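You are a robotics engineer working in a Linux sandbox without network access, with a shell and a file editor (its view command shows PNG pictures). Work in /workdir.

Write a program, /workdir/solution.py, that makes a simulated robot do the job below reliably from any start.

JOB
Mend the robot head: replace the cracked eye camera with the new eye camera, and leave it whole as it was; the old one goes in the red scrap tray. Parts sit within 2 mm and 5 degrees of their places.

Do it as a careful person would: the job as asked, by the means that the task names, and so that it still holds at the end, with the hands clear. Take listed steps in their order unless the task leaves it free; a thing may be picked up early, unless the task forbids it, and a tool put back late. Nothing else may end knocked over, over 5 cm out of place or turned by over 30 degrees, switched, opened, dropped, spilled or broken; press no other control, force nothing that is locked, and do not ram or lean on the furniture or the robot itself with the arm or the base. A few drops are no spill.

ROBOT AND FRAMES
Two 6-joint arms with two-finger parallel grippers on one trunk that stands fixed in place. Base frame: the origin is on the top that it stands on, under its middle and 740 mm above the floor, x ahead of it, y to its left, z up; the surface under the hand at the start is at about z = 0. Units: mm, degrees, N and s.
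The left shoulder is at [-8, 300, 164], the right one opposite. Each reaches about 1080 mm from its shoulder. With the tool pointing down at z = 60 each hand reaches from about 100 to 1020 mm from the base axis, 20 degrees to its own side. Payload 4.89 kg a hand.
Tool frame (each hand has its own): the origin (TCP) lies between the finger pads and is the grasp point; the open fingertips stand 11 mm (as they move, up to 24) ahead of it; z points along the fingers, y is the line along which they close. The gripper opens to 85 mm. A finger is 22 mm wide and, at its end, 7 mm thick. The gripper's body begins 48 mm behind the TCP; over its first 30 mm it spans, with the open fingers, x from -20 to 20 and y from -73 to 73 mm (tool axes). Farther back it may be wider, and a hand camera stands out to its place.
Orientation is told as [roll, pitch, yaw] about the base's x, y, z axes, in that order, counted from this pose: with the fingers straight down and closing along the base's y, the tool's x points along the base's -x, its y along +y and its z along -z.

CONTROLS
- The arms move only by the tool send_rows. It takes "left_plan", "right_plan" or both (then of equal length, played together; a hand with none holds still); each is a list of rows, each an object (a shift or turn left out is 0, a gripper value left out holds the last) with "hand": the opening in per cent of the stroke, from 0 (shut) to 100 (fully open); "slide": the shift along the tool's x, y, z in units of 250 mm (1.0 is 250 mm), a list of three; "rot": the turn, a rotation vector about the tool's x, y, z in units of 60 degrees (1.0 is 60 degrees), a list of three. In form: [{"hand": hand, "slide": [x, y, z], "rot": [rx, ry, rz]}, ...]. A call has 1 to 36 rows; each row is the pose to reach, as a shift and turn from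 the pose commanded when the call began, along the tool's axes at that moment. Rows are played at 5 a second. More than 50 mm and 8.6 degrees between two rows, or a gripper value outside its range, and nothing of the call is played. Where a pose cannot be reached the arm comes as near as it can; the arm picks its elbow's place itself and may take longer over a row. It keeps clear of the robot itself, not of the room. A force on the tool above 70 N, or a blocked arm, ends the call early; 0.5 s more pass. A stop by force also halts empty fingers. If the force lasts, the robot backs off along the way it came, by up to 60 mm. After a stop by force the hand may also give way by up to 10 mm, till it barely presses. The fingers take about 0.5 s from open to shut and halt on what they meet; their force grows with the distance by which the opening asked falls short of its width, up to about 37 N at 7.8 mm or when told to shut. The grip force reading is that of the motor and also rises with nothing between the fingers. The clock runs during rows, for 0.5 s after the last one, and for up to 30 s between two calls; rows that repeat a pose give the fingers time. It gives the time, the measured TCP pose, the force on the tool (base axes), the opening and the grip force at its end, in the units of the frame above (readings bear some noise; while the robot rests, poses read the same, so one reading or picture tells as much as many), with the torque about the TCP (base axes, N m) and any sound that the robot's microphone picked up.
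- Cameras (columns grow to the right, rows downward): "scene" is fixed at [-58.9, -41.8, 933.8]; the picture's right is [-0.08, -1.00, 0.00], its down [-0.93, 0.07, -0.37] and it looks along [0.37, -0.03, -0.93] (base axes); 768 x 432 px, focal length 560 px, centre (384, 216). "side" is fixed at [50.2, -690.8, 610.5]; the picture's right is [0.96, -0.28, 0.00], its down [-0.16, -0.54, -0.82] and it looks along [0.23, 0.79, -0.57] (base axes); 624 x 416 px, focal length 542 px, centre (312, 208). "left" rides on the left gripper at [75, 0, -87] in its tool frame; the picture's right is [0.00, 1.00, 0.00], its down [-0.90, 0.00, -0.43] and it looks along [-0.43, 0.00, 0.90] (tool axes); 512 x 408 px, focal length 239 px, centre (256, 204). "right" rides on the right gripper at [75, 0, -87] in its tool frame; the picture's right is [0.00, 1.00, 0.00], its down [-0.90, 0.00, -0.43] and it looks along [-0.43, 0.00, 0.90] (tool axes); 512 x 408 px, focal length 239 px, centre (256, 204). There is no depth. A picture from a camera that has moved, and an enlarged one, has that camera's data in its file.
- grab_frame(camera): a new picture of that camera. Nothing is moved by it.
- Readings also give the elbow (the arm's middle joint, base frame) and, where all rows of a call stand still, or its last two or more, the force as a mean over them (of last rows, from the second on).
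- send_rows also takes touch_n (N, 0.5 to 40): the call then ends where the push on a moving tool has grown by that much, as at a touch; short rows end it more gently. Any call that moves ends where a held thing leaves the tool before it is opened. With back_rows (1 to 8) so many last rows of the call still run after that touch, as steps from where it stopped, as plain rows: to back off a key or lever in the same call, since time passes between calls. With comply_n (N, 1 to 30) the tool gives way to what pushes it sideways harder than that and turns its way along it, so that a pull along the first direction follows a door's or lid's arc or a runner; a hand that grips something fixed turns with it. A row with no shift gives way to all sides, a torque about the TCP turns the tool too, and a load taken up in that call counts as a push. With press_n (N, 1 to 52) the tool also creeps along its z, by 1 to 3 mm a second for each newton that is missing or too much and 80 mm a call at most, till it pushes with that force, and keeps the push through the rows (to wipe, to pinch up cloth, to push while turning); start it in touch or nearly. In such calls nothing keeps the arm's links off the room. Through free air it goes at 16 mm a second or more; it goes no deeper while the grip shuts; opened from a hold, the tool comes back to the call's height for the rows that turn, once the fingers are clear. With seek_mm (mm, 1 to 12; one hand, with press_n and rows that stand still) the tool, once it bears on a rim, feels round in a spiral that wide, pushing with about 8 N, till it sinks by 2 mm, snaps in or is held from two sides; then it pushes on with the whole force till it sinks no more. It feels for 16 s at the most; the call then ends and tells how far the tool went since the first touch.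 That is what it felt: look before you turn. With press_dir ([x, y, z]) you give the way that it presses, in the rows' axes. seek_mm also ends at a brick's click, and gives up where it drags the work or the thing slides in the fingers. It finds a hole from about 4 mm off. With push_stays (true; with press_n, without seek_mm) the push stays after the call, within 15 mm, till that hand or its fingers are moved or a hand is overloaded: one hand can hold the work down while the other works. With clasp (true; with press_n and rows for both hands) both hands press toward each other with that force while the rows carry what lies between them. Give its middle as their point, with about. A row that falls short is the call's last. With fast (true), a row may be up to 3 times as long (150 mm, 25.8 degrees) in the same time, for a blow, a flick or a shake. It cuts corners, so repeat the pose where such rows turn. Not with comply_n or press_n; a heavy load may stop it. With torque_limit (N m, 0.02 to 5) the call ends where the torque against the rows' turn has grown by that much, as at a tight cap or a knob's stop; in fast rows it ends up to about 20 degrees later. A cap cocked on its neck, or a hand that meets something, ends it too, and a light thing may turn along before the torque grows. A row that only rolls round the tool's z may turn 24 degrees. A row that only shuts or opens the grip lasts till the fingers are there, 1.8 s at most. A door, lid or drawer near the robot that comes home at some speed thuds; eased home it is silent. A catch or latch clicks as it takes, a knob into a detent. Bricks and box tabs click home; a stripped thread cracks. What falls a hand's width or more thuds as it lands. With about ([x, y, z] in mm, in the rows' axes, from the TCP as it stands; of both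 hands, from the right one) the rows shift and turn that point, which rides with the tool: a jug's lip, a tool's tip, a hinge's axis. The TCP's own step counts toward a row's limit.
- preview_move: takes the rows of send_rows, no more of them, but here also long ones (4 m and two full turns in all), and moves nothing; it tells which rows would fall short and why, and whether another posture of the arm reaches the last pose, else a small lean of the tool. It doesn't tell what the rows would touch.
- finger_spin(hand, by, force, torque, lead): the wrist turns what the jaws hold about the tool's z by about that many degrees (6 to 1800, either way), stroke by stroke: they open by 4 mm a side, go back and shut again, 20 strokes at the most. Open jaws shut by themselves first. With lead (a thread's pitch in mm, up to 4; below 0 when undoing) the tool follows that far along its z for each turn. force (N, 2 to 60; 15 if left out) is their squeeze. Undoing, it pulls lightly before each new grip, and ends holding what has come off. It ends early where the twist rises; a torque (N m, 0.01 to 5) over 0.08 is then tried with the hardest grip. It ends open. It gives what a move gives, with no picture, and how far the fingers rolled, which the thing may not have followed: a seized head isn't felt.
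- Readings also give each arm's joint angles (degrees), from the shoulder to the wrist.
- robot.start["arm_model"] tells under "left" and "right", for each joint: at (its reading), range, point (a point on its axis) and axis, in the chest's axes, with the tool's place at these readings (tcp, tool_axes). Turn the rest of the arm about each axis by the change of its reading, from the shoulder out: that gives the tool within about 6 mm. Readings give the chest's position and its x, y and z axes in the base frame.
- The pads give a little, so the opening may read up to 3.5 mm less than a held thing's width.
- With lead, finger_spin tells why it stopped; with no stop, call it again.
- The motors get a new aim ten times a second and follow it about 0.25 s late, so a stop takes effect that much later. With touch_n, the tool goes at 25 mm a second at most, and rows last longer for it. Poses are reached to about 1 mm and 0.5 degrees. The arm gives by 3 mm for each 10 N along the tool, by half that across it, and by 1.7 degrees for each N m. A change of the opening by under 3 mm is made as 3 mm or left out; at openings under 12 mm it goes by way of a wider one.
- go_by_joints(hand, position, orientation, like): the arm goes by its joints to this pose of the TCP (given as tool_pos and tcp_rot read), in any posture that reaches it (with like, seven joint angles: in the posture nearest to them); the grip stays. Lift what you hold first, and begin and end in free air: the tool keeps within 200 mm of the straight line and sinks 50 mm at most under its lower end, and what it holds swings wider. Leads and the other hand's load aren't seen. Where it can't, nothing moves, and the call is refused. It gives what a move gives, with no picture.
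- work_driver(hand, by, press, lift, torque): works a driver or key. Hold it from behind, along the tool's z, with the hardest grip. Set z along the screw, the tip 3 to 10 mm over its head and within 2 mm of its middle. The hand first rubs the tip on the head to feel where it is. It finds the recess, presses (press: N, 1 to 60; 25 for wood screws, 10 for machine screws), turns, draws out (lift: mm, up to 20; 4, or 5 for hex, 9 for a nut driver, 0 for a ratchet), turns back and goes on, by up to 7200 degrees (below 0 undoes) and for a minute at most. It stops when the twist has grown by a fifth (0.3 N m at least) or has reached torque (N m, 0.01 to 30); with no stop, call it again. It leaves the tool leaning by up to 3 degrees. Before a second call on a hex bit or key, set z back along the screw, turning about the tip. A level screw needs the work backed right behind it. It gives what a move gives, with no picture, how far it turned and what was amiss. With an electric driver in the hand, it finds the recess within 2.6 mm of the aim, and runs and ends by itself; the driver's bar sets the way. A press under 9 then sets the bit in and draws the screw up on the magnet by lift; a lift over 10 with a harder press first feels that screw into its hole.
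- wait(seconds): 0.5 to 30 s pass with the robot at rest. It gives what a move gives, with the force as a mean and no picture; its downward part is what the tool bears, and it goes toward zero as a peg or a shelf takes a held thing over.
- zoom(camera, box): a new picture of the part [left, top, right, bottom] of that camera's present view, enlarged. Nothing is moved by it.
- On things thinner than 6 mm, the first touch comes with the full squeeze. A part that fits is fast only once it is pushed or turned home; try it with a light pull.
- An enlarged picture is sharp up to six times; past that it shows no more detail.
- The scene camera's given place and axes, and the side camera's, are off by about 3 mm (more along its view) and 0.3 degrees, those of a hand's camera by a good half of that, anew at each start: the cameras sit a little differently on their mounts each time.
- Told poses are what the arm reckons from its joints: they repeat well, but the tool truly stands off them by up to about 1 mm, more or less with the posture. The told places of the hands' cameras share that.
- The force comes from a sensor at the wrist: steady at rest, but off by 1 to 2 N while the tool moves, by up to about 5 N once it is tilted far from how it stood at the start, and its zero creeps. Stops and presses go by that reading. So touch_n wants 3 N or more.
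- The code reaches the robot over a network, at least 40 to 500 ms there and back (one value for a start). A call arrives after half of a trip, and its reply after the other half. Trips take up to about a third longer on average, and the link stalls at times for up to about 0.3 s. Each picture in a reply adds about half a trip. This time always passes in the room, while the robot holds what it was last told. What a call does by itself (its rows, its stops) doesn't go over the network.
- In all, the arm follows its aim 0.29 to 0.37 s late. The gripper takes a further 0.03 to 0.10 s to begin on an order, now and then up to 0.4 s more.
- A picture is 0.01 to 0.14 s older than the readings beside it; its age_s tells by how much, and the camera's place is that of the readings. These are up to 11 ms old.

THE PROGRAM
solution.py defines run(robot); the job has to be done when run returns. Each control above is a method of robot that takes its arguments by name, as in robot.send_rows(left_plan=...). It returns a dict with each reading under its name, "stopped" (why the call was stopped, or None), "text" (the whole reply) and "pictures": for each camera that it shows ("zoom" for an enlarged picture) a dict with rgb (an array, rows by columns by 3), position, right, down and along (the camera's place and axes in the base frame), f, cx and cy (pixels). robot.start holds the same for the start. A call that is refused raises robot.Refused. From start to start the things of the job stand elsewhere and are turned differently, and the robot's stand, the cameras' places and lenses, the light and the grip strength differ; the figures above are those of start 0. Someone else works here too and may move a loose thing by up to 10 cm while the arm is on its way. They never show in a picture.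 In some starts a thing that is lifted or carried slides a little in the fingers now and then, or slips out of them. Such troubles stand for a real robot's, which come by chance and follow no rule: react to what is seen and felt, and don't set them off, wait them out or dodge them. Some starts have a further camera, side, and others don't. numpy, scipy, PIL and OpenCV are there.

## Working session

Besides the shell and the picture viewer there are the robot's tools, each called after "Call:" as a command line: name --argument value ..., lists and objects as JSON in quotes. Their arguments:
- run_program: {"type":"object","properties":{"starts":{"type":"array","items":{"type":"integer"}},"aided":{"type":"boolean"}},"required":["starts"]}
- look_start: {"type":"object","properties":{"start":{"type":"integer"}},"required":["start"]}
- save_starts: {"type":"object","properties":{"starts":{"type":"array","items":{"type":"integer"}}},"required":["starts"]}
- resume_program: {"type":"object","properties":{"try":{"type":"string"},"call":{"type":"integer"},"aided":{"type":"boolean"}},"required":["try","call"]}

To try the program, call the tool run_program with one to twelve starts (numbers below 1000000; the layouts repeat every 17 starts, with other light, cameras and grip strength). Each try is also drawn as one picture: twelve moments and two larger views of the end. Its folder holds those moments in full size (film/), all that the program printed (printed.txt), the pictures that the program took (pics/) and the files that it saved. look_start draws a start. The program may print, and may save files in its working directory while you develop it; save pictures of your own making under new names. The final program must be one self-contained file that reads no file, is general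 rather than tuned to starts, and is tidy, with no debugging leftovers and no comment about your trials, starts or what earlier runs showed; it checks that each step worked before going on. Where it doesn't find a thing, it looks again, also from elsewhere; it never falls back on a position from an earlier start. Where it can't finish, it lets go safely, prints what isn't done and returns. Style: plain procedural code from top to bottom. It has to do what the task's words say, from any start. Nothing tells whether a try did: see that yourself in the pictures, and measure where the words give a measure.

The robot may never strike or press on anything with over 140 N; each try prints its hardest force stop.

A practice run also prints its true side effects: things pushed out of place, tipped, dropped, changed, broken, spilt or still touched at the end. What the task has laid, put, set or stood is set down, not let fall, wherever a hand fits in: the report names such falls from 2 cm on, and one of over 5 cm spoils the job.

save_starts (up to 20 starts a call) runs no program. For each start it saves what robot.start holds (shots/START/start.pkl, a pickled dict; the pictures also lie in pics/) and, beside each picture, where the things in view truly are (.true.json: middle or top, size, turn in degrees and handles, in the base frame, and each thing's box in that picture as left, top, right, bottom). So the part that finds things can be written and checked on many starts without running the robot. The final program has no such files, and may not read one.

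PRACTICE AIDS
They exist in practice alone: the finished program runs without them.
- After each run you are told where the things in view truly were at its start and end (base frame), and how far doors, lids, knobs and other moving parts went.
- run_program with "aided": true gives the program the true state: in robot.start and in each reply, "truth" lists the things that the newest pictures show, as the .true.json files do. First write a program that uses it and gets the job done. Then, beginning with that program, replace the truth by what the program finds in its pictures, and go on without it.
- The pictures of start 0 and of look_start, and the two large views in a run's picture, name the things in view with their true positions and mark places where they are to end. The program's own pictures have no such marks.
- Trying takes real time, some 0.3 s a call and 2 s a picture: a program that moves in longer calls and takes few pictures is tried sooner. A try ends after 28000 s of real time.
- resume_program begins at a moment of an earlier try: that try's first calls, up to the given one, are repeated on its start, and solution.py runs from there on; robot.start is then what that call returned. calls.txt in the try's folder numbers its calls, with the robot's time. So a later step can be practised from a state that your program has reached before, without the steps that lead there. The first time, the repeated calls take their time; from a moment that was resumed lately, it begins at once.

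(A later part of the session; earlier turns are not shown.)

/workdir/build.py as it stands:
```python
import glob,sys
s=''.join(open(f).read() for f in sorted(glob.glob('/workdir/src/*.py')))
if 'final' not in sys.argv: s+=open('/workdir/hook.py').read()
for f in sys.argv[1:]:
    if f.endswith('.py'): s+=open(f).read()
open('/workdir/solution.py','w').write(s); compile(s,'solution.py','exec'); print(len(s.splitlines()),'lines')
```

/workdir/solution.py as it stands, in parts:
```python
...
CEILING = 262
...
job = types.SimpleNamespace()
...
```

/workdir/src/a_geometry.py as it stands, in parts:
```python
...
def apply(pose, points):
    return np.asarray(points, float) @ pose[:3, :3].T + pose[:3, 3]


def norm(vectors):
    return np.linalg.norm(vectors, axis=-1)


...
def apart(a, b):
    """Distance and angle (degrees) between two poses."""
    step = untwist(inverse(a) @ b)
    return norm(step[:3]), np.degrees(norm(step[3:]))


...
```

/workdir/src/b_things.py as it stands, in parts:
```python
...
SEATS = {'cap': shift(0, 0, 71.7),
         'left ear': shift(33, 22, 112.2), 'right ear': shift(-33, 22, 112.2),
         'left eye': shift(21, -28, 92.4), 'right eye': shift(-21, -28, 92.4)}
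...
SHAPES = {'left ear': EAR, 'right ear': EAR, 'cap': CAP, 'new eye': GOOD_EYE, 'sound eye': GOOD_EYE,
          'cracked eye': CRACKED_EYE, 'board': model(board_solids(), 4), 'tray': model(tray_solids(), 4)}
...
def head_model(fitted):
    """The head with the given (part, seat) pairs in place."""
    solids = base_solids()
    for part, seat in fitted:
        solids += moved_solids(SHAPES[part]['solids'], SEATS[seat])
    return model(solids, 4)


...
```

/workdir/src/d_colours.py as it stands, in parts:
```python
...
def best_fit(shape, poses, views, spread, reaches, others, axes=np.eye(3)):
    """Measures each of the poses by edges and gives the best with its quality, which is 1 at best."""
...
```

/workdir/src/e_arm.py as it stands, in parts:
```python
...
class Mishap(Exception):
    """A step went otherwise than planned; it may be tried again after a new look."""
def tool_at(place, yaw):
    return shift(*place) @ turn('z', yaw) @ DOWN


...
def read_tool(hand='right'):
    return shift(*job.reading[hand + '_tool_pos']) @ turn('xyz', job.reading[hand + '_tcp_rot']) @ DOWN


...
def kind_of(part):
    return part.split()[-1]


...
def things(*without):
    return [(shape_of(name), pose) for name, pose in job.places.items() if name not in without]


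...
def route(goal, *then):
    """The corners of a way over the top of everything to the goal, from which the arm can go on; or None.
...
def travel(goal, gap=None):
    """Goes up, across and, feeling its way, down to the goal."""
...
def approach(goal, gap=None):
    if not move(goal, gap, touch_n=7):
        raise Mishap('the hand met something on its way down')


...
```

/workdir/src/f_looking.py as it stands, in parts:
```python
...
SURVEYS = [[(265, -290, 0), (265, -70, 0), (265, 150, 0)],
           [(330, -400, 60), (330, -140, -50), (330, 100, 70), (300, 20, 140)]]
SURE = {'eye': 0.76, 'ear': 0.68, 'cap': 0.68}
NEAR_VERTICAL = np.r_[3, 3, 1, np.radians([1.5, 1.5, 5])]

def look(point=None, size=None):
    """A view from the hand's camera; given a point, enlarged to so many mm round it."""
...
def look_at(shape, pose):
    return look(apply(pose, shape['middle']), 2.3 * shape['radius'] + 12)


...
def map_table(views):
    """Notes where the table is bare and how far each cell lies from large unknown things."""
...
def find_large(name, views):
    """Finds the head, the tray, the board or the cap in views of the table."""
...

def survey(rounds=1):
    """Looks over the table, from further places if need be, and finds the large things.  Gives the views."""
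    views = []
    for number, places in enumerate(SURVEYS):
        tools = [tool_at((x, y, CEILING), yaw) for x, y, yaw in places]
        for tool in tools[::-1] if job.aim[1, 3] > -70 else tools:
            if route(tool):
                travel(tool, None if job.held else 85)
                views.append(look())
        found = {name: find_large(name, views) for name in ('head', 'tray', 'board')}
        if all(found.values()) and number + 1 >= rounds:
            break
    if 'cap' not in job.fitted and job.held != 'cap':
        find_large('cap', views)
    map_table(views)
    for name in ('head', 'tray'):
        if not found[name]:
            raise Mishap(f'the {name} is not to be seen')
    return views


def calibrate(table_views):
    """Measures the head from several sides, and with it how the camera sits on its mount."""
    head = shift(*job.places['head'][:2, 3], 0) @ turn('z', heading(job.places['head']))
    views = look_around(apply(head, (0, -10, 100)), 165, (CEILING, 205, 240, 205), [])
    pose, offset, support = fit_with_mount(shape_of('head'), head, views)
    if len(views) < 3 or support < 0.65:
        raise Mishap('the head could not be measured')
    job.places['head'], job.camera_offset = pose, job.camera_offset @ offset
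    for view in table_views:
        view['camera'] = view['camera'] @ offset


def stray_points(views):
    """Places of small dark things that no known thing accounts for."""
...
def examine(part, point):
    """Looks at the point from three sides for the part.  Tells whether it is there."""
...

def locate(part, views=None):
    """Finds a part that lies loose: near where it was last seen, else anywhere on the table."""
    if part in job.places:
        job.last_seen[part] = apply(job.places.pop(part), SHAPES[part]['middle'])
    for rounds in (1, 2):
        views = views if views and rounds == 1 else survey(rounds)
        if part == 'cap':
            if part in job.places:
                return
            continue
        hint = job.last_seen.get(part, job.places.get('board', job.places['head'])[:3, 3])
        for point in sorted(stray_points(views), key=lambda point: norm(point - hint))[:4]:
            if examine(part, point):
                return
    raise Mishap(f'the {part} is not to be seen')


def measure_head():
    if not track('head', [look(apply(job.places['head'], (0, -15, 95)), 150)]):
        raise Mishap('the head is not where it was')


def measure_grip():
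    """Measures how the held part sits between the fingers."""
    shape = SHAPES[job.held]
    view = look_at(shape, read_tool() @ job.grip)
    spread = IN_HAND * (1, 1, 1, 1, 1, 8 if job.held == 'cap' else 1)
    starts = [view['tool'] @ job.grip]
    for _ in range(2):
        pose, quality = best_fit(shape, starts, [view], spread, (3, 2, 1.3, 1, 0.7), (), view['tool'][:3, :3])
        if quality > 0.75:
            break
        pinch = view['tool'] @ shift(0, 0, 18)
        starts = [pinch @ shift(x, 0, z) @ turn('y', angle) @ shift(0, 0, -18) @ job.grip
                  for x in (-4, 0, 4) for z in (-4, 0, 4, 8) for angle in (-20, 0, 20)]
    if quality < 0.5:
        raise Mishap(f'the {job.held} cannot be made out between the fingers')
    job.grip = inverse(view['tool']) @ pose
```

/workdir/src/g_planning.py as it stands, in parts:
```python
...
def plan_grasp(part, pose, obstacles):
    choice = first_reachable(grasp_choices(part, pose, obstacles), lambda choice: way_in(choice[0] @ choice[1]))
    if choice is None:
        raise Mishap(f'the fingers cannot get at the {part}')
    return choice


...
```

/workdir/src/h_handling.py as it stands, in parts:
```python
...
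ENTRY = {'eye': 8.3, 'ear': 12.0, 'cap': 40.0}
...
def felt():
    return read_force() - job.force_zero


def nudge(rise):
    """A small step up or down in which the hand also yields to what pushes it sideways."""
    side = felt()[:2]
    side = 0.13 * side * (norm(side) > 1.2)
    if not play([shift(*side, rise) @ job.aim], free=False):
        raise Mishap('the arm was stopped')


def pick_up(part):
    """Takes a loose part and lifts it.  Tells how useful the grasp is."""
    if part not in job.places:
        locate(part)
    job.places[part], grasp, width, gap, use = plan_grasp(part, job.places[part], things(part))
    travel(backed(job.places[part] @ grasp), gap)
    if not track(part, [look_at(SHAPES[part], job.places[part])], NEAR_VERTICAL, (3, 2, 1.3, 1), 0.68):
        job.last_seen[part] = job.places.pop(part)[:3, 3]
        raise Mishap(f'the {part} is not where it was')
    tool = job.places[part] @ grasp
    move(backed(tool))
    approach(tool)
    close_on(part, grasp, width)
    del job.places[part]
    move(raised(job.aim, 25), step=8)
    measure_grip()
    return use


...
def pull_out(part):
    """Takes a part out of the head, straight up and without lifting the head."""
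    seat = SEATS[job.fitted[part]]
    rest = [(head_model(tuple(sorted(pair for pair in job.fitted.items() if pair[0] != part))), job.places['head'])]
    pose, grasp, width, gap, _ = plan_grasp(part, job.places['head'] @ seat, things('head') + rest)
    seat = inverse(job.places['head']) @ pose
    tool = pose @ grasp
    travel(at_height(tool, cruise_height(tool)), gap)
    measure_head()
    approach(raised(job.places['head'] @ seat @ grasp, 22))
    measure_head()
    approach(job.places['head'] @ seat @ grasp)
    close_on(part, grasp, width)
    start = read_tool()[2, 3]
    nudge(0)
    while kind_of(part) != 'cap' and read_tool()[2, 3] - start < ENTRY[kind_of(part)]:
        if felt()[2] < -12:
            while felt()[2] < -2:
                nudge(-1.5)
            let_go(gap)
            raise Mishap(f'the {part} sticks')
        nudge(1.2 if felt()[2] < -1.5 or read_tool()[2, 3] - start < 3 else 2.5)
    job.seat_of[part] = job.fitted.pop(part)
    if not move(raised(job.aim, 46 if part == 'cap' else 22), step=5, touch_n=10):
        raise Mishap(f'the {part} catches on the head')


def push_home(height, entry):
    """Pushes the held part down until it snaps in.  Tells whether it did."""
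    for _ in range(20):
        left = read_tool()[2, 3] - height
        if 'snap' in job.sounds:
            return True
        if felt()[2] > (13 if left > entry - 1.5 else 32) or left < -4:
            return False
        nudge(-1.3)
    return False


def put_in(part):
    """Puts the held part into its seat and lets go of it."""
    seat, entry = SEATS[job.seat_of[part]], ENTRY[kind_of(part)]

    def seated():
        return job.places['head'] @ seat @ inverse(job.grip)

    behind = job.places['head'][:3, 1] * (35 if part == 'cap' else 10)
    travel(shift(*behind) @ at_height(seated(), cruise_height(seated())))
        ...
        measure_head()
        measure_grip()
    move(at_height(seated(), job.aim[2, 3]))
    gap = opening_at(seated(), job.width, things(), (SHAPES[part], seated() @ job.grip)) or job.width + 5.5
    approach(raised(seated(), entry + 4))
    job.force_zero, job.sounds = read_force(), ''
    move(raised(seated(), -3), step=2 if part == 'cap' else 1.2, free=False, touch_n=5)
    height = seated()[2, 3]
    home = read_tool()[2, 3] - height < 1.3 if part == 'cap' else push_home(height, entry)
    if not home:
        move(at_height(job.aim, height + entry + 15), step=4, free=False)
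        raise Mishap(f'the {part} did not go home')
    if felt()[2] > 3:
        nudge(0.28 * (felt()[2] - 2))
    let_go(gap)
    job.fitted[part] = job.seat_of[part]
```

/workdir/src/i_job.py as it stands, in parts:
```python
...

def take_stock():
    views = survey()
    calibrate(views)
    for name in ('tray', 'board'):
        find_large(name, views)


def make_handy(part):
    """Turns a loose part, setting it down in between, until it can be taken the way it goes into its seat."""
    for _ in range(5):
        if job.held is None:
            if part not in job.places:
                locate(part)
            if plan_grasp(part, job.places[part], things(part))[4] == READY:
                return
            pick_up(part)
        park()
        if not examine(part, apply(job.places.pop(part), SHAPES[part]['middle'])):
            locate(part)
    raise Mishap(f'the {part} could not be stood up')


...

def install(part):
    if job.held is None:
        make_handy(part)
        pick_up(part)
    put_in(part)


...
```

```bash
cd /workdir && python3 - <<'EOF'
def sub(f, a, b):
    s=open(f).read(); assert a in s, (f,a); open(f,'w').write(s.replace(a,b,1))
def between(f,a,b,new):
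    s=open(f).read(); i=s.index(a); j=s.index(b,i) if b else len(s); open(f,'w').write(s[:i]+new+s[j:])
between('src/f_looking.py','def locate(','def measure_head(','''def locate(part):
    """Finds a part that lies loose, beginning near where it was last seen."""
    hint = job.last_seen.get(part, job.places.get('board', job.places['head'])[:3, 3])
    for again in (False, True):
        if again:
            survey(thorough=True)
        points = [] if part == 'cap' else sorted(stray_points(job.table_views), key=lambda point: norm(point - hint))
        if part in job.places or any(examine(part, point) for point in points[:4]):
            return
    raise Mishap(f'the {part} is not to be seen')


def lose_track(part):
    job.last_seen[part] = apply(job.places.pop(part), SHAPES[part]['middle'])
    return job.last_seen[part]


''')
between('src/f_looking.py','def survey(','def calibrate(','''def survey(thorough=False):
    """Looks over the table, from further places if need be, and finds the large things."""
    job.table_views = views = []
    for places in SURVEYS:
        tools = [tool_at((x, y, CEILING), yaw) for x, y, yaw in places]
        for tool in tools[::-1] if job.aim[1, 3] > -70 else tools:
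            if route(tool):
                travel(tool, None if job.held else 85)
                views.append(look())
        found = {name: find_large(name, views) for name in ('head', 'tray', 'board')}
        if all(found.values()) and not thorough:
            break
    if 'cap' not in job.fitted and job.held != 'cap':
        find_large('cap', views)
    map_table(views)
    for name in ('head', 'tray'):
        if not found[name]:
            raise Mishap(f'the {name} is not to be seen')


''')
sub('src/f_looking.py','def calibrate(table_views):','def calibrate():')
sub('src/f_looking.py','''    for view in table_views:
        view['camera'] = view['camera'] @ offset
''','''    for view in job.table_views:
        view['camera'] = view['camera'] @ offset
    for name in ('tray', 'board'):
        find_large(name, job.table_views)
''')
sub('src/f_looking.py','def measure_grip(','''def head_without(part):
    return head_model(tuple(sorted(pair for pair in job.fitted.items() if pair[0] != part))), job.places['head']


def check_seat(part):
    """Makes sure that the part shows in its seat."""
    seat = job.places['head'] @ SEATS[job.fitted[part]]
    view = look_at(SHAPES[part], seat)
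    pose, quality = best_fit(SHAPES[part], [seat], [view], SEATED, (2, 1.3, 1), [head_without(part)])
    if quality < 0.6 or np.any(np.array(apart(pose, seat)) > (3, 5)):
        del job.fitted[part]
        job.last_seen[part] = seat[:3, 3]
        raise Mishap(f'the {part} is not in its seat')


def measure_grip(''')
sub('src/f_looking.py','NEAR_VERTICAL =','SEATED = np.r_[0.5, 0.5, 2, np.radians([1, 1, 1])]\nNEAR_VERTICAL =')
sub('src/h_handling.py','''NEAR_VERTICAL, (3, 2, 1.3, 1), 0.68):
        job.last_seen[part] = job.places.pop(part)[:3, 3]
''','''NEAR_VERTICAL, (3, 2, 1.3, 1), 0.66):
        lose_track(part)
''')
sub('src/h_handling.py','''    rest = [(head_model(tuple(sorted(pair for pair in job.fitted.items() if pair[0] != part))), job.places['head'])]
    pose, grasp, width, gap, _ = plan_grasp(part, job.places['head'] @ seat, things('head') + rest)
''','''    pose, grasp, width, gap, _ = plan_grasp(part, job.places['head'] @ seat, things('head') + [head_without(part)])
''')
sub('src/h_handling.py','''    measure_head()
    approach(job.places['head'] @ seat @ grasp)
''','''    measure_head()
    check_seat(part)
    approach(job.places['head'] @ seat @ grasp)
''')
between('src/h_handling.py','def push_home(','def put_in(','''def push_home(part, height):
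    """Pushes the held part down till the TCP is at that height and the part has snapped in.  Tells whether it did."""
    for _ in range(24):
        left, force = read_tool()[2, 3] - height, felt()[2]
        if part == 'cap' and force > 4 and left < 1.3 or part != 'cap' and 'snap' in job.sounds:
            return True
        if force > (13 if left > ENTRY[kind_of(part)] - 1.5 or part == 'cap' else 30) or left < -4:
            return force > 30 and abs(left) < 1.5
        nudge(-1.3)
    return False


''')
sub('src/h_handling.py','''    home = read_tool()[2, 3] - height < 1.3 if part == 'cap' else push_home(height, entry)
    if not home:
''','''    if not push_home(part, height):
''')
sub('src/h_handling.py','''    job.fitted[part] = job.seat_of[part]
''','''    job.fitted[part] = job.seat_of[part]
    measure_head()
    check_seat(part)
''')
between('src/i_job.py','def take_stock(','def make_handy(','''def take_stock():
    survey()
    calibrate()


''')
sub('src/i_job.py','''        if not examine(part, apply(job.places.pop(part), SHAPES[part]['middle'])):
            locate(part)
''','''        if not examine(part, lose_track(part)):
            raise Mishap(f'the {part} did not stay where it was set down')
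''')
sub('src/i_job.py','''def install(part):
    if job.held is None:
''','''def install(part):
    if part in job.fitted:
        measure_head()
        return check_seat(part)
    if job.held is None:
''')
EOF
python3 build.py
```

```text
1509 lines
```

Call:
run_program --starts '[7,0,9,16,14,1]' --aided true

```text
start 7: the program ran to its end; ended at 350 s after 611 calls; force stops 0; side effects: head eye cracked is still touched; picture: runs/013_start7/film.png
truly, at the start (base frame, mm): robot head middle [239.0, -4.0, 56.0], turned -92.0 degrees; skull cap middle [262.0, -4.0, 101.0], turned -92.0 degrees; eye camera middle [229.0, 18.0, 89.0], turned -92.0 degrees; eye camera middle [131.0, -263.0, 13.0], turned -161.0 degrees; pointed ear middle [285.0, 28.0, 127.0], turned -92.0 degrees; pointed ear middle [283.0, -38.0, 127.0], turned -92.0 degrees; cracked eye camera middle [227.0, -24.0, 89.0], turned -92.0 degrees; head scrap top [153.0, 168.0, 4.0], turned -68.0 degrees; head leaflet middle [523.0, -4.0, 133.0], turned -87.0 degrees; spare eye board middle [199.0, -217.0, 14.0], turned -83.0 degrees; red scrap tray middle [153.0, 168.0, 14.0], turned -68.0 degrees; fuse and relay board middle [490.0, -240.0, 614.0], turned -90.0 degrees
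truly, at the end (base frame, mm): robot head middle [239.0, -4.0, 56.0], turned -92.0 degrees; skull cap middle [395.0, -356.0, 29.0], turned -100.0 degrees; eye camera middle [229.0, 18.0, 89.0], turned -92.0 degrees; eye camera middle [313.0, 153.0, 12.0], turned -160.0 degrees; pointed ear middle [145.0, -105.0, 27.0], turned -100.0 degrees; pointed ear middle [326.0, -155.0, 27.0], turned -100.0 degrees; cracked eye camera middle [259.0, -290.0, 243.0], turned -90.0 degrees; head scrap top [153.0, 168.0, 4.0], turned -68.0 degrees; spare eye board middle [199.0, -217.0, 14.0], turned -83.0 degrees; red scrap tray middle [153.0, 168.0, 14.0], turned -68.0 degrees; fuse and relay board middle [490.0, -240.0, 614.0], turned -90.0 degrees; head leaflet middle [523.0, -4.0, 133.0], turned -87.0 degrees
t272 c300 Trouble: there is no place to set the cracked eye down.
t288 c363 Trouble: there is no place to set the cracked eye down.
t302 c425 Trouble: there is no place to set the cracked eye down.
t316 c487 Trouble: there is no place to set the cracked eye down.
t330 c549 Trouble: there is no place to set the cracked eye down.
t344 c611 Trouble: there is no place to set the cracked eye down.
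ile "solution.py", line 1451, in run
    keep_trying(scrap_cracked_eye)
    ~~~~~~~~~~~^^^^^^^^^^^^^^^^^^^
  File "solution.py", line 1437, in keep_trying
    return step(*parts)
  File "solution.py", line 1411, in scrap_cracked_eye
    set_down([apply(job.places['tray'], (x, y, 4)) for x, y in ((0, 0), (20, 0), (-20, 0), (0, 15), (0, -15))], False)
    ~~~~~~~~^^^^^^^^^^^^^^^^^^^^^^^^^^^^^^^^^^^^^^^^^^^^^^^^^^^^^^^^^^^^^^^^^^^^^^^^^^^^^^^^^^^^^^^^^^^^^^^^^^^^^^^^^^
  File "solution.py", line 1480, in g
    r = f(*a, **k)
  File "solution.py", line 1245, in set_down
    raise Mishap(f'there is no place to set the {part} down')
<run_path>.Mishap: there is no place to set the cracked eye down

calls 611 views 59 real 704s

start 0: the program ran to its end; ended at 220 s after 480 calls; force stops 0; side effects: head eye new is still touched; picture: runs/013_start0/film.png
truly, at the start (base frame, mm): robot head middle [233.0, -79.0, 56.0], turned -137.0 degrees; skull cap middle [248.0, -96.0, 101.0], turned -137.0 degrees; eye camera middle [241.0, -56.0, 89.0], turned -137.0 degrees; eye camera middle [221.0, -233.0, 14.0], turned 172.0 degrees; pointed ear middle [288.0, -89.0, 127.0], turned -137.0 degrees; pointed ear middle [239.0, -134.0, 127.0], turned -137.0 degrees; cracked eye camera middle [210.0, -85.0, 89.0], turned -137.0 degrees; head scrap top [284.0, 137.0, 4.0], turned -87.0 degrees; spare eye board middle [283.0, -278.0, 14.0], turned -98.0 degrees; head leaflet middle [583.0, -33.0, 133.0], turned -82.0 degrees; red scrap tray middle [284.0, 137.0, 14.0], turned -87.0 degrees
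truly, at the end (base frame, mm): robot head middle [233.0, -79.0, 56.0], turned -137.0 degrees; skull cap middle [248.0, -96.0, 101.0], turned -137.0 degrees; eye camera middle [241.0, -56.0, 89.0], turned -137.0 degrees; eye camera middle [268.0, -290.0, 237.0], turned -180.0 degrees; pointed ear middle [288.0, -89.0, 127.0], turned -137.0 degrees; pointed ear middle [239.0, -134.0, 127.0], turned -137.0 degrees; cracked eye camera middle [210.0, -85.0, 89.0], turned -137.0 degrees; head scrap top [284.0, 137.0, 4.0], turned -87.0 degrees; spare eye board middle [283.0, -278.0, 14.0], turned -98.0 degrees; red scrap tray middle [284.0, 137.0, 14.0], turned -87.0 degrees; head leaflet middle [583.0, -33.0, 133.0], turned -82.0 degrees
t86 c374 Trouble: the new eye is not to be seen.
t176 c430 Trouble: there is no place to set the new eye down.
t195 c444 Trouble: there is no place to set the new eye down.
t203 c456 Trouble: there is no place to set the new eye down.
t212 c468 Trouble: there is no place to set the new eye down.
t220 c480 Trouble: there is no place to set the new eye down.
^
  File "solution.py", line 1447, in run
    keep_trying(make_handy, 'new eye')
    ~~~~~~~~~~~^^^^^^^^^^^^^^^^^^^^^^^
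  File "solution.py", line 1437, in keep_trying
    return step(*parts)
  File "solution.py", line 1480, in g
    r = f(*a, **k)
  File "solution.py", line 1378, in make_handy
    park()
    ~~~~^^
  File "solution.py", line 1273, in park
    set_down(free_spots(SHAPES[job.held]['radius'] + 12))
    ~~~~~~~~^^^^^^^^^^^^^^^^^^^^^^^^^^^^^^^^^^^^^^^^^^^^^
  File "solution.py", line 1480, in g
    r = f(*a, **k)
  File "solution.py", line 1245, in set_down
    raise Mishap(f'there is no place to set the {part} down')
<run_path>.Mishap: there is no place to set the new eye down

calls 480 views 43 real 418s

start 9: the program ran to its end; ended at 269 s after 555 calls; force stops 0; side effects: head eye cracked is still touched; picture: runs/013_start9/film.png
truly, at the start (base frame, mm): robot head middle [233.0, -57.0, 56.0], turned -72.0 degrees; skull cap middle [255.0, -50.0, 101.0], turned -72.0 degrees; eye camera middle [216.0, -40.0, 89.0], turned -72.0 degrees; eye camera middle [210.0, -201.0, 23.0], turned -137.0 degrees; pointed ear middle [265.0, -12.0, 127.0], turned -72.0 degrees; pointed ear middle [286.0, -75.0, 127.0], turned -72.0 degrees; cracked eye camera middle [229.0, -80.0, 89.0], turned -72.0 degrees; head scrap top [160.0, 203.0, 4.0], turned -76.0 degrees; head leaflet middle [500.0, -131.0, 133.0], turned -95.0 degrees; red scrap tray middle [160.0, 203.0, 14.0], turned -76.0 degrees; spare eye board middle [199.0, -227.0, 14.0], turned -83.0 degrees; fuse and relay board middle [490.0, -290.0, 614.0], turned -90.0 degrees; motor card board middle [490.0, 190.0, 614.0], turned -90.0 degrees; purple motor card middle [432.0, 159.0, 635.0], turned -90.0 degrees; purple motor card middle [432.0, 103.0, 635.0], turned -90.0 degrees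; purple motor card middle [432.0, 215.0, 635.0], turned -90.0 degrees
truly, at the end (base frame, mm): robot head middle [233.0, -57.0, 56.0], turned -72.0 degrees; skull cap middle [337.0, 265.0, 29.0], turned -80.0 degrees; eye camera middle [216.0, -40.0, 89.0], turned -72.0 degrees; eye camera middle [317.0, -166.0, 16.0], turned -80.0 degrees; pointed ear middle [243.0, 80.0, 6.0], turned -80.0 degrees; pointed ear middle [326.0, 115.0, 27.0], turned -80.0 degrees; cracked eye camera middle [260.0, 150.0, 243.0], turned -90.0 degrees; head scrap top [160.0, 203.0, 4.0], turned -76.0 degrees; red scrap tray middle [160.0, 203.0, 14.0], turned -76.0 degrees; head leaflet middle [500.0, -131.0, 133.0], turned -95.0 degrees; purple motor card middle [432.0, 159.0, 635.0], turned -90.0 degrees; purple motor card middle [432.0, 103.0, 635.0], turned -90.0 degrees; motor card board middle [490.0, 190.0, 614.0], turned -90.0 degrees; purple motor card middle [432.0, 215.0, 635.0], turned -90.0 degrees; purple motor card middle [432.0, 271.0, 635.0], turned -90.0 degrees; orange clamp bar middle [498.0, 190.0, 623.0], turned -90.0 degrees
t150 c136 Trouble: the right ear slipped out of the fingers.
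t209 c244 Trouble: there is no place to set the cracked eye down.
t223 c307 Trouble: there is no place to set the cracked eye down.
t233 c369 Trouble: there is no place to set the cracked eye down.
t244 c431 Trouble: there is no place to set the cracked eye down.
t255 c493 Trouble: there is no place to set the cracked eye down.
t265 c555 Trouble: there is no place to set the cracked eye down.
ile "solution.py", line 1451, in run
    keep_trying(scrap_cracked_eye)
    ~~~~~~~~~~~^^^^^^^^^^^^^^^^^^^
  File "solution.py", line 1437, in keep_trying
    return step(*parts)
  File "solution.py", line 1411, in scrap_cracked_eye
    set_down([apply(job.places['tray'], (x, y, 4)) for x, y in ((0, 0), (20, 0), (-20, 0), (0, 15), (0, -15))], False)
    ~~~~~~~~^^^^^^^^^^^^^^^^^^^^^^^^^^^^^^^^^^^^^^^^^^^^^^^^^^^^^^^^^^^^^^^^^^^^^^^^^^^^^^^^^^^^^^^^^^^^^^^^^^^^^^^^^^
  File "solution.py", line 1480, in g
    r = f(*a, **k)
  File "solution.py", line 1245, in set_down
    raise Mishap(f'there is no place to set the {part} down')
<run_path>.Mishap: there is no place to set the cracked eye down

calls 555 views 54 real 598s

start 16: the program ran to its end; ended at 82 s after 137 calls; force stops 0; side effects: head eye new is still touched; picture: runs/013_start16/film.png
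truly, at the start (base frame, mm): robot head middle [348.0, -124.0, 56.0], turned -90.0 degrees; skull cap middle [371.0, -124.0, 101.0], turned -90.0 degrees; eye camera middle [337.0, -103.0, 89.0], turned -90.0 degrees; eye camera middle [219.0, -345.0, 15.0], turned -137.0 degrees; pointed ear middle [393.0, -91.0, 127.0], turned -90.0 degrees; pointed ear middle [393.0, -157.0, 127.0], turned -90.0 degrees; cracked eye camera middle [337.0, -145.0, 89.0], turned -90.0 degrees; head scrap top [248.0, 169.0, 4.0], turned -77.0 degrees; purple motor card middle [532.0, 104.0, 635.0], turned -90.0 degrees; purple motor card middle [532.0, 160.0, 635.0], turned -90.0 degrees; purple motor card middle [532.0, 216.0, 635.0], turned -90.0 degrees; motor card board middle [590.0, 190.0, 614.0], turned -90.0 degrees; leg controller chassis middle [590.0, -50.0, 645.0], turned 0.0 degrees; orange clamp bar middle [598.0, 190.0, 623.0], turned -90.0 degrees; fuse and relay board middle [590.0, -290.0, 614.0], turned -90.0 degrees; spare eye board middle [291.0, -267.0, 14.0], turned -94.0 degrees
truly, at the end (base frame, mm): robot head middle [348.0, -124.0, 56.0], turned -90.0 degrees; skull cap middle [371.0, -124.0, 101.0], turned -90.0 degrees; eye camera middle [218.0, -346.0, 96.0], turned -137.0 degrees; pointed ear middle [393.0, -91.0, 127.0], turned -90.0 degrees; pointed ear middle [393.0, -157.0, 127.0], turned -90.0 degrees; head scrap top [248.0, 169.0, 4.0], turned -77.0 degrees; spare eye board middle [291.0, -267.0, 14.0], turned -94.0 degrees; red scrap tray middle [248.0, 169.0, 14.0], turned -77.0 degrees
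t60 c127 Trouble: the arm cannot get there.
line 1480, in g
    r = f(*a, **k)
  File "solution.py", line 1429, in recover
    survey()
    ~~~~~~^^
  File "solution.py", line 1480, in g
    r = f(*a, **k)
  File "solution.py", line 911, in survey
    found = {name: find_large(name, views) for name in ('head', 'tray', 'board')}
                   ~~~~~~~~~~^^^^^^^^^^^^^
  File "solution.py", line 893, in find_large
    if name in job.places and track(name, views, reaches=(6, 4, 2.5, 2)):
                              ~~~~~^^^^^^^^^^^^^^^^^^^^^^^^^^^^^^^^^^^^^
  File "solution.py", line 884, in track
    others = things(name) + carried(views[-1]['tool'])
                                    ~~~~~^^^^
IndexError: list index out of range

calls 137 views 12 real 208s

start 14: the program ran to its end; ended at 1354 s after 912 calls; force stops 0; side effects: none; picture: runs/013_start14/film.png
truly, at the start (base frame, mm): robot head middle [290.0, -69.0, 56.0], turned -70.0 degrees; skull cap middle [311.0, -61.0, 101.0], turned -70.0 degrees; eye camera middle [272.0, -53.0, 89.0], turned -70.0 degrees; eye camera middle [198.0, -358.0, 23.0], turned -20.0 degrees; pointed ear middle [321.0, -22.0, 127.0], turned -70.0 degrees; pointed ear middle [343.0, -84.0, 127.0], turned -70.0 degrees; cracked eye camera middle [287.0, -92.0, 89.0], turned -70.0 degrees; head scrap top [196.0, 125.0, 4.0], turned -75.0 degrees; green blade fuse middle [478.0, -256.0, 628.0], turned -90.0 degrees; red blade fuse middle [478.0, -312.0, 628.0], turned -90.0 degrees; yellow blade fuse middle [478.0, -368.0, 628.0], turned -90.0 degrees; fuse and relay board middle [540.0, -340.0, 614.0], turned -90.0 degrees; leg controller chassis middle [540.0, -100.0, 645.0], turned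 0.0 degrees; motor card board middle [540.0, 140.0, 614.0], turned -90.0 degrees; red processor module middle [565.0, -268.0, 624.0], turned -90.0 degrees; head leaflet middle [537.0, -74.0, 133.0], turned -82.0 degrees
truly, at the end (base frame, mm): robot head middle [290.0, -69.0, 56.0], turned -70.0 degrees; skull cap middle [311.0, -61.0, 101.0], turned -70.0 degrees; eye camera middle [272.0, -53.0, 89.0], turned -70.0 degrees; eye camera middle [444.0, -188.0, 23.0], turned 98.0 degrees; pointed ear middle [321.0, -22.0, 127.0], turned -70.0 degrees; pointed ear middle [343.0, -84.0, 127.0], turned -70.0 degrees; cracked eye camera middle [287.0, -92.0, 89.0], turned -70.0 degrees; head scrap top [196.0, 125.0, 4.0], turned -75.0 degrees; spare eye board middle [217.0, -330.0, 14.0], turned -72.0 degrees; head leaflet middle [569.0, -52.0, 133.0], turned -90.0 degrees; red scrap tray middle [196.0, 125.0, 14.0], turned -75.0 degrees
solution.py:1481: UserWarning: Gimbal lock detected. Setting third angle to zero since it is not possible to uniquely determine all angles.
  if after: after(r, *a, **k)
t225 c180 Trouble: the new eye slipped out of the fingers.
t346 c285 Trouble: the fingers cannot get at the new eye.
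t668 c493 Trouble: the new eye could not be stood up.
t991 c689 Trouble: the new eye could not be stood up.
t1037 c719 Trouble: the new eye slipped out of the fingers.
t1353 c912 Trouble: the new eye slipped out of the fingers.
ight(tool)))
    ~~~~~~^^^^^^^^^^^^^^^^^^^^^^^^^^^^^^^^^^^^^^
  File "solution.py", line 769, in travel
    if max(apart(job.aim, corner)) > 1 and not move(corner, gap if number else None, 30 if job.held else 45):
                                               ~~~~^^^^^^^^^^^^^^^^^^^^^^^^^^^^^^^^^^^^^^^^^^^^^^^^^^^^^^^^^
  File "solution.py", line 706, in move
    return play(poses + [goal], gap, free, **options)
  File "solution.py", line 1485, in _play
    try: return _f(poses, gap, free, **o)
                ~~^^^^^^^^^^^^^^^^^^^^^^^
  File "solution.py", line 695, in play
    raise Mishap(f'the {part} slipped out of the fingers')
<run_path>.Mishap: the new eye slipped out of the fingers

calls 912 views 169 real 1688s

start 1: the program ran to its end; ended at 261 s after 528 calls; force stops 0; side effects: head eye cracked is still touched; picture: runs/013_start1/film.png
truly, at the start (base frame, mm): robot head middle [174.0, -3.0, 56.0], turned -105.0 degrees; skull cap middle [196.0, -9.0, 101.0], turned -105.0 degrees; eye camera middle [169.0, 20.0, 89.0], turned -105.0 degrees; eye camera middle [192.0, -218.0, 23.0], turned -139.0 degrees; pointed ear middle [226.0, 17.0, 127.0], turned -105.0 degrees; pointed ear middle [209.0, -47.0, 127.0], turned -105.0 degrees; cracked eye camera middle [158.0, -21.0, 89.0], turned -105.0 degrees; head scrap top [246.0, 233.0, 4.0], turned -121.0 degrees; head leaflet middle [545.0, 61.0, 133.0], turned -87.0 degrees; spare eye board middle [227.0, -175.0, 14.0], turned -118.0 degrees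; red scrap tray middle [246.0, 233.0, 14.0], turned -121.0 degrees; leg controller chassis middle [540.0, 0.0, 645.0], turned 0.0 degrees; green blade fuse middle [478.0, -156.0, 628.0], turned -90.0 degrees; red blade fuse middle [478.0, -212.0, 628.0], turned -90.0 degrees; fuse and relay board middle [540.0, -240.0, 614.0], turned -90.0 degrees
truly, at the end (base frame, mm): robot head middle [174.0, -3.0, 56.0], turned -105.0 degrees; skull cap middle [376.0, -275.0, 29.0], turned -100.0 degrees; eye camera middle [169.0, 20.0, 89.0], turned -105.0 degrees; eye camera middle [336.0, -36.0, 16.0], turned -81.0 degrees; pointed ear middle [194.0, 115.0, 27.0], turned -120.0 degrees; pointed ear middle [345.0, 65.0, 27.0], turned -100.0 degrees; cracked eye camera middle [255.0, -290.0, 243.0], turned -90.0 degrees; head scrap top [246.0, 233.0, 4.0], turned -121.0 degrees; spare eye board middle [227.0, -175.0, 14.0], turned -118.0 degrees; red scrap tray middle [246.0, 233.0, 14.0], turned -121.0 degrees; red blade fuse middle [478.0, -212.0, 628.0], turned -90.0 degrees; fuse and relay board middle [540.0, -240.0, 614.0], turned -90.0 degrees; green blade fuse middle [478.0, -156.0, 628.0], turned -90.0 degrees
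t206 c232 Trouble: there is no place to set the cracked eye down.
t219 c292 Trouble: there is no place to set the cracked eye down.
t229 c351 Trouble: there is no place to set the cracked eye down.
t238 c410 Trouble: there is no place to set the cracked eye down.
t248 c469 Trouble: there is no place to set the cracked eye down.
t258 c528 Trouble: there is no place to set the cracked eye down.
ile "solution.py", line 1451, in run
    keep_trying(scrap_cracked_eye)
    ~~~~~~~~~~~^^^^^^^^^^^^^^^^^^^
  File "solution.py", line 1437, in keep_trying
    return step(*parts)
  File "solution.py", line 1411, in scrap_cracked_eye
    set_down([apply(job.places['tray'], (x, y, 4)) for x, y in ((0, 0), (20, 0), (-20, 0), (0, 15), (0, -15))], False)
    ~~~~~~~~^^^^^^^^^^^^^^^^^^^^^^^^^^^^^^^^^^^^^^^^^^^^^^^^^^^^^^^^^^^^^^^^^^^^^^^^^^^^^^^^^^^^^^^^^^^^^^^^^^^^^^^^^^
  File "solution.py", line 1480, in g
    r = f(*a, **k)
  File "solution.py", line 1245, in set_down
    raise Mishap(f'there is no place to set the {part} down')
<run_path>.Mishap: there is no place to set the cracked eye down

calls 528 views 52 real 554s
```

```bash
cd /workdir && for s in 1 16 0; do echo == $s; grep -v '   play' runs/013_start$s/log.txt | cut -c1-150 | awk '/preview/ {if (c++<3) print; next} {c=0; print}' | tail -n +1 | awk -v s=$s 'BEGIN{p=(s==1)?0:1} /pull_out cracked/{p=1} p{print; if(n++>(s==0?48:24)) exit}'; done
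```

```text
== 1
[190 c167] > pull_out cracked eye
[190 c168]   grasp cracked eye use 0 width 24 gap 29.5 in part 0.0 4.0 15.1 0.0 0.0 90.0 lean 0
[191 c171]   fit head views [34] q 0.84 -> 197.1 -9.7 -0.1 0.2 -0.0 -104.9 moved 0.5 0.1
[193 c173]   fit head views [35] q 0.84 -> 197.0 -9.6 -0.1 0.2 -0.0 -104.9 moved 0.2 0.0
[193 c174]   fit cracked eye views [36] q 0.82 -> 164.3 -22.5 91.8 1.1 -0.1 -105.1 moved 0.4 0.9
[206 c185] > set_down
[206 c186]    preview: right hand would fall short: row 3, 4, 5 (row 3: the arm would meet the other arm; short by 29.0 mm and 1.0 degrees; no 
[206 c187]    preview: right hand would fall short: row 8, 9, 10 (row 8: the arm would meet the other arm; short by 15.0 mm and 0.0 degrees; no
[206 c188]    preview: right hand would fall short: row 10, 11, 12 (row 10: the arm would meet the other arm; short by 15.0 mm and 1.0 degrees;
[206 c232] PRINT Trouble: there is no place to set the cracked eye down.
[206 c232] > recover
[211 c233] > survey
[219 c245]   fit head views [37, 38, 39] q 0.80 -> 196.4 -9.5 -0.6 -0.5 0.1 -104.7 moved 0.7 0.8
[219 c245]   fit tray views [37, 38, 39] q 0.81 -> 245.2 232.3 -1.3 -1.7 -0.2 58.2 moved 0.4 0.4
[219 c245]   fit board views [37, 38, 39] q 0.81 -> 228.1 -175.7 -0.5 1.0 -0.7 -117.3 moved 0.2 0.2
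[219 c245]   fit cap views [37, 38, 39] q 0.68 -> 377.7 -274.4 -1.0 0.3 -0.1 -99.9 moved 1.6 0.2
[219 c245] > set_down
[219 c246]    preview: right hand would fall short: row 5, 6, 7 (row 5: the arm would meet the other arm; short by 15.0 mm and 0.0 degrees; no 
[219 c247]    preview: right hand would fall short: row 8, 9, 10 (row 8: the arm would meet the other arm; short by 17.0 mm and 0.0 degrees; no
[219 c248]    preview: right hand would fall short: row 8, 9, 10 (row 8: the arm would meet the other arm; short by 15.0 mm and 1.0 degrees; no
[219 c292] PRINT Trouble: there is no place to set the cracked eye down.
[219 c292] > recover
[223 c293] > survey
[229 c304]   fit head views [40, 41, 42] q 0.76 -> 196.4 -9.6 -0.3 -0.8 0.1 -104.7 moved 0.3 0.3
[229 c304]   fit tray views [40, 41, 42] q 0.82 -> 245.7 232.0 -1.3 -2.1 -0.2 58.6 moved 0.6 0.6
[229 c304]   fit board views [40, 41, 42] q 0.81 -> 228.0 -175.8 -0.5 1.5 -0.7 -117.2 moved 0.1 0.5
== 16
[5 c2] > survey
[12 c14]   fit head views [0, 1, 2] q 0.67 -> 368.8 -123.6 -0.2 -0.1 -0.1 -90.2 moved 2.4 1.8
[12 c14]   fit tray views [0, 1, 2] q 0.74 -> 246.2 169.4 -1.9 0.1 0.1 102.8 moved 2.0 1.5
[12 c14]   fit board views [0, 1, 2] q 0.78 -> 288.1 -265.8 0.2 -0.2 0.1 -94.2 moved 2.1 0.5
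[27 c30]   calib 370.9 -124.5 0.0 -0.0 -0.0 -89.7 offset -1.7 0.5 1.4 -0.2 0.1 -0.3 0.9
[27 c30]   fit tray views [0, 1, 2] q 0.74 -> 247.0 167.3 -2.6 -0.0 0.3 103.1 moved 2.4 0.4
[27 c30]   fit board views [0, 1, 2] q 0.81 -> 290.9 -267.4 -0.3 -0.2 0.1 -94.1 moved 3.2 0.1
[27 c30] > make_handy new eye
[27 c30] > locate new eye
[27 c30]   stray ['219.6 -345.0 18.0']
[27 c30] > examine new eye
[39 c42]   fit new eye views [7, 8, 9] q 0.91 -> 221.3 -348.7 9.2 -89.8 -0.0 -137.0 moved 0.3 1.4
[39 c42]   fit new eye views [7, 8, 9] q 0.91 -> 221.3 -348.7 9.2 -89.8 -0.0 -137.0 moved 0.0 0.0
[39 c43]   grasp new eye use 1 width 24 gap 35 in part -0.0 -18.1 12.4 0.0 -45.0 90.0 lean 45
[39 c43] > pick_up new eye
[39 c44]   grasp new eye use 1 width 24 gap 35 in part -0.0 -18.1 12.4 0.0 -45.0 90.0 lean 45
[52 c48]   fit new eye views [10] q 0.92 -> 221.0 -348.7 9.5 -90.0 -0.1 -137.1 moved 0.4 0.2
[60 c53]   fit new eye views [11] q 0.60 -> 220.8 -349.8 34.6 -89.4 -0.3 -136.9 moved 0.4 0.6
[60 c53]   fit new eye views [11] q 0.63 -> 219.8 -348.7 29.7 -91.2 -0.3 -136.8 moved 10.1 21.2
[60 c53]   grip -0.0 -23.1 13.1 0.0 -46.2 90.0
[60 c53] > set_down
[60 c54]    preview: right hand would fall short: row 1, 2, 3, 4, 5, 6 (row 1: the arm would meet the robot's body; short by 92.0 mm and 0.0 
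[60 c55]    preview: right hand would fall short: row 1, 2, 3 (row 1: the arm would meet the robot's body; short by 92.0 mm and 0.0 degrees; 
[60 c56]    preview: right hand would fall short: row 1, 2, 3, 4 (row 1: the arm would meet the robot's body; short by 89.0 mm and 3.0 degree
[60 c127] PRINT Trouble: the arm cannot get there.
[60 c127] > recover
== 0
[5 c2] > survey
[11 c14]   fit head views [0, 1, 2] q 0.81 -> 248.3 -93.7 3.2 0.2 0.3 -137.0 moved 3.7 0.4
[11 c14]   fit tray views [0, 1, 2] q 0.79 -> 284.0 138.3 2.7 -0.6 -0.2 92.6 moved 3.1 2.0
[11 c14]   fit board views [0, 1, 2] q 0.82 -> 282.4 -276.1 2.3 0.1 -0.1 -98.3 moved 2.7 0.5
[25 c30]   calib 248.8 -95.4 0.1 0.0 0.0 -137.3 offset -0.7 0.0 4.1 0.1 -0.2 0.1 0.96
[25 c30]   fit tray views [0, 1, 2] q 0.81 -> 285.4 136.6 -0.8 -0.7 -0.3 92.2 moved 4.1 0.4
[25 c30]   fit board views [0, 1, 2] q 0.86 -> 283.1 -277.7 -0.7 0.0 -0.0 -98.4 moved 3.5 0.1
[25 c30] > make_handy new eye
[25 c30] > locate new eye
[25 c30]   stray ['223.5 -231.1 18.0']
[25 c30] > examine new eye
[36 c42]   fit new eye views [7, 8, 9] q 0.80 -> 227.5 -233.6 17.8 59.4 -54.8 171.8 moved 9.5 143.4
[36 c42]   fit new eye views [7, 8, 9] q 0.84 -> 227.6 -233.7 18.3 32.5 15.7 -123.5 moved 0.6 89.1
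[36 c42] > survey
[44 c54]   fit head views [10, 11, 12] q 0.78 -> 249.5 -95.6 -0.4 0.3 0.1 -137.1 moved 0.9 0.3
[44 c54]   fit tray views [10, 11, 12] q 0.79 -> 285.7 137.0 -1.4 -0.9 -0.3 92.2 moved 0.8 0.2
[44 c54]   fit board views [10, 11, 12] q 0.86 -> 283.1 -277.7 -1.0 0.0 -0.0 -98.6 moved 0.3 0.1
[63 c71]   fit head views [10, 11, 12, 13, 14, 15, 16] q 0.79 -> 249.5 -95.5 0.0 0.5 0.2 -137.0 moved 0.4 0.2
[63 c71]   fit tray views [10, 11, 12, 13, 14, 15, 16] q 0.79 -> 285.4 136.7 -0.8 -1.3 -0.2 91.7 moved 0.7 0.6
[63 c71]   fit board views [10, 11, 12, 13, 14, 15, 16] q 0.84 -> 282.9 -277.4 -0.5 -0.0 0.1 -98.4 moved 0.6 0.2
[63 c71]   stray ['224.4 -230.3 18.0', '114.3 334.4 18.0', '79.9 -105.0 18.0']
[63 c71] > examine new eye
[74 c83]   fit new eye views [17, 18, 19] q 0.87 -> 227.4 -233.7 17.7 57.5 -55.2 172.9 moved 9.8 139.1
[74 c83]   fit new eye views [17, 18, 19] q 0.90 -> 227.4 -233.7 17.8 31.2 17.9 -125.2 moved 0.1 89.8
[74 c83] > examine new eye
[86 c95]   fit new eye views [20, 21, 22] q -0.48 -> 65.5 -109.7 29.3 84.4 -1.3 26.2 moved 11.7 3.0
[86 c95]   fit new eye views [20, 21, 22] q -0.47 -> 65.7 -110.1 29.3 92.0 -7.5 -63.3 moved 0.4 89.3
[86 c95] > examine new eye
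[86 c96]    preview: right hand would fall short: row 4, 5, 6 (row 4: the arm would meet the other arm; short by 21.0 mm and 1.0 degrees; no 
[86 c97]    preview: right hand would fall short: row 10, 11 (row 10: the arm would meet the other arm; short by 129.0 mm and 0.0 degrees; no
[86 c98]    preview: right hand would fall short: row 14, 15, 16, 17 (row 14: the arm would meet the other arm; short by 17.0 mm and 2.0 degr
[86 c374] PRINT Trouble: the new eye is not to be seen.
[86 c374] > recover
[130 c375] > survey
[138 c387]   fit head views [23, 24, 25] q 0.77 -> 249.3 -95.9 -0.1 0.3 0.0 -137.0 moved 0.5 0.3
[138 c387]   fit tray views [23, 24, 25] q 0.81 -> 285.5 137.0 -1.4 -1.2 -0.3 92.1 moved 0.6 0.4
[138 c387]   fit board views [23, 24, 25] q 0.85 -> 283.2 -277.7 -1.2 0.0 -0.0 -98.4 moved 0.8 0.2
[138 c387] > make_handy new eye
[138 c387] > locate new eye
[138 c387]   stray ['223.0 -230.8 18.0', '113.9 334.5 18.0']
[138 c387] > examine new eye
[149 c399]   fit new eye views [26, 27, 28] q 0.91 -> 227.5 -233.6 18.0 58.6 -55.2 171.8 moved 10.4 140.7
[149 c399]   fit new eye views [26, 27, 28] q 0.91 -> 227.5 -233.6 18.0 58.6 -55.2 171.9 moved 0.0 0.0
[149 c400]    preview: right hand would fall short: row 28, 29, 30 (row 28: joint 6 at its end (1 is at the shoulder); short by 3.0 mm and 163.
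[149 c401]    preview: right hand would fall short: row 29, 30, 31, 32 (row 29: joint 6 at its end (1 is at the shoulder); short by 1.0 mm and 
[149 c402]    preview: right hand would fall short: row 28, 29, 30 (row 28: joint 6 at its end (1 is at the shoulder); short by 7.0 mm and 161.
[149 c409]   grasp new eye use 2 width 31 gap 36.5 in part 8.8 17.3 -4.0 90.0 0.0 165.0 lean 47
[149 c409] > pick_up new eye
[149 c410]    preview: right hand would fall short: row 28, 29, 30 (row 28: joint 6 at its end (1 is at the shoulder); short by 3.0 mm and 163.
[149 c411]    preview: right hand would fall short: row 29, 30, 31, 32 (row 29: joint 6 at its end (1 is at the shoulder); short by 1.0 mm and 
```

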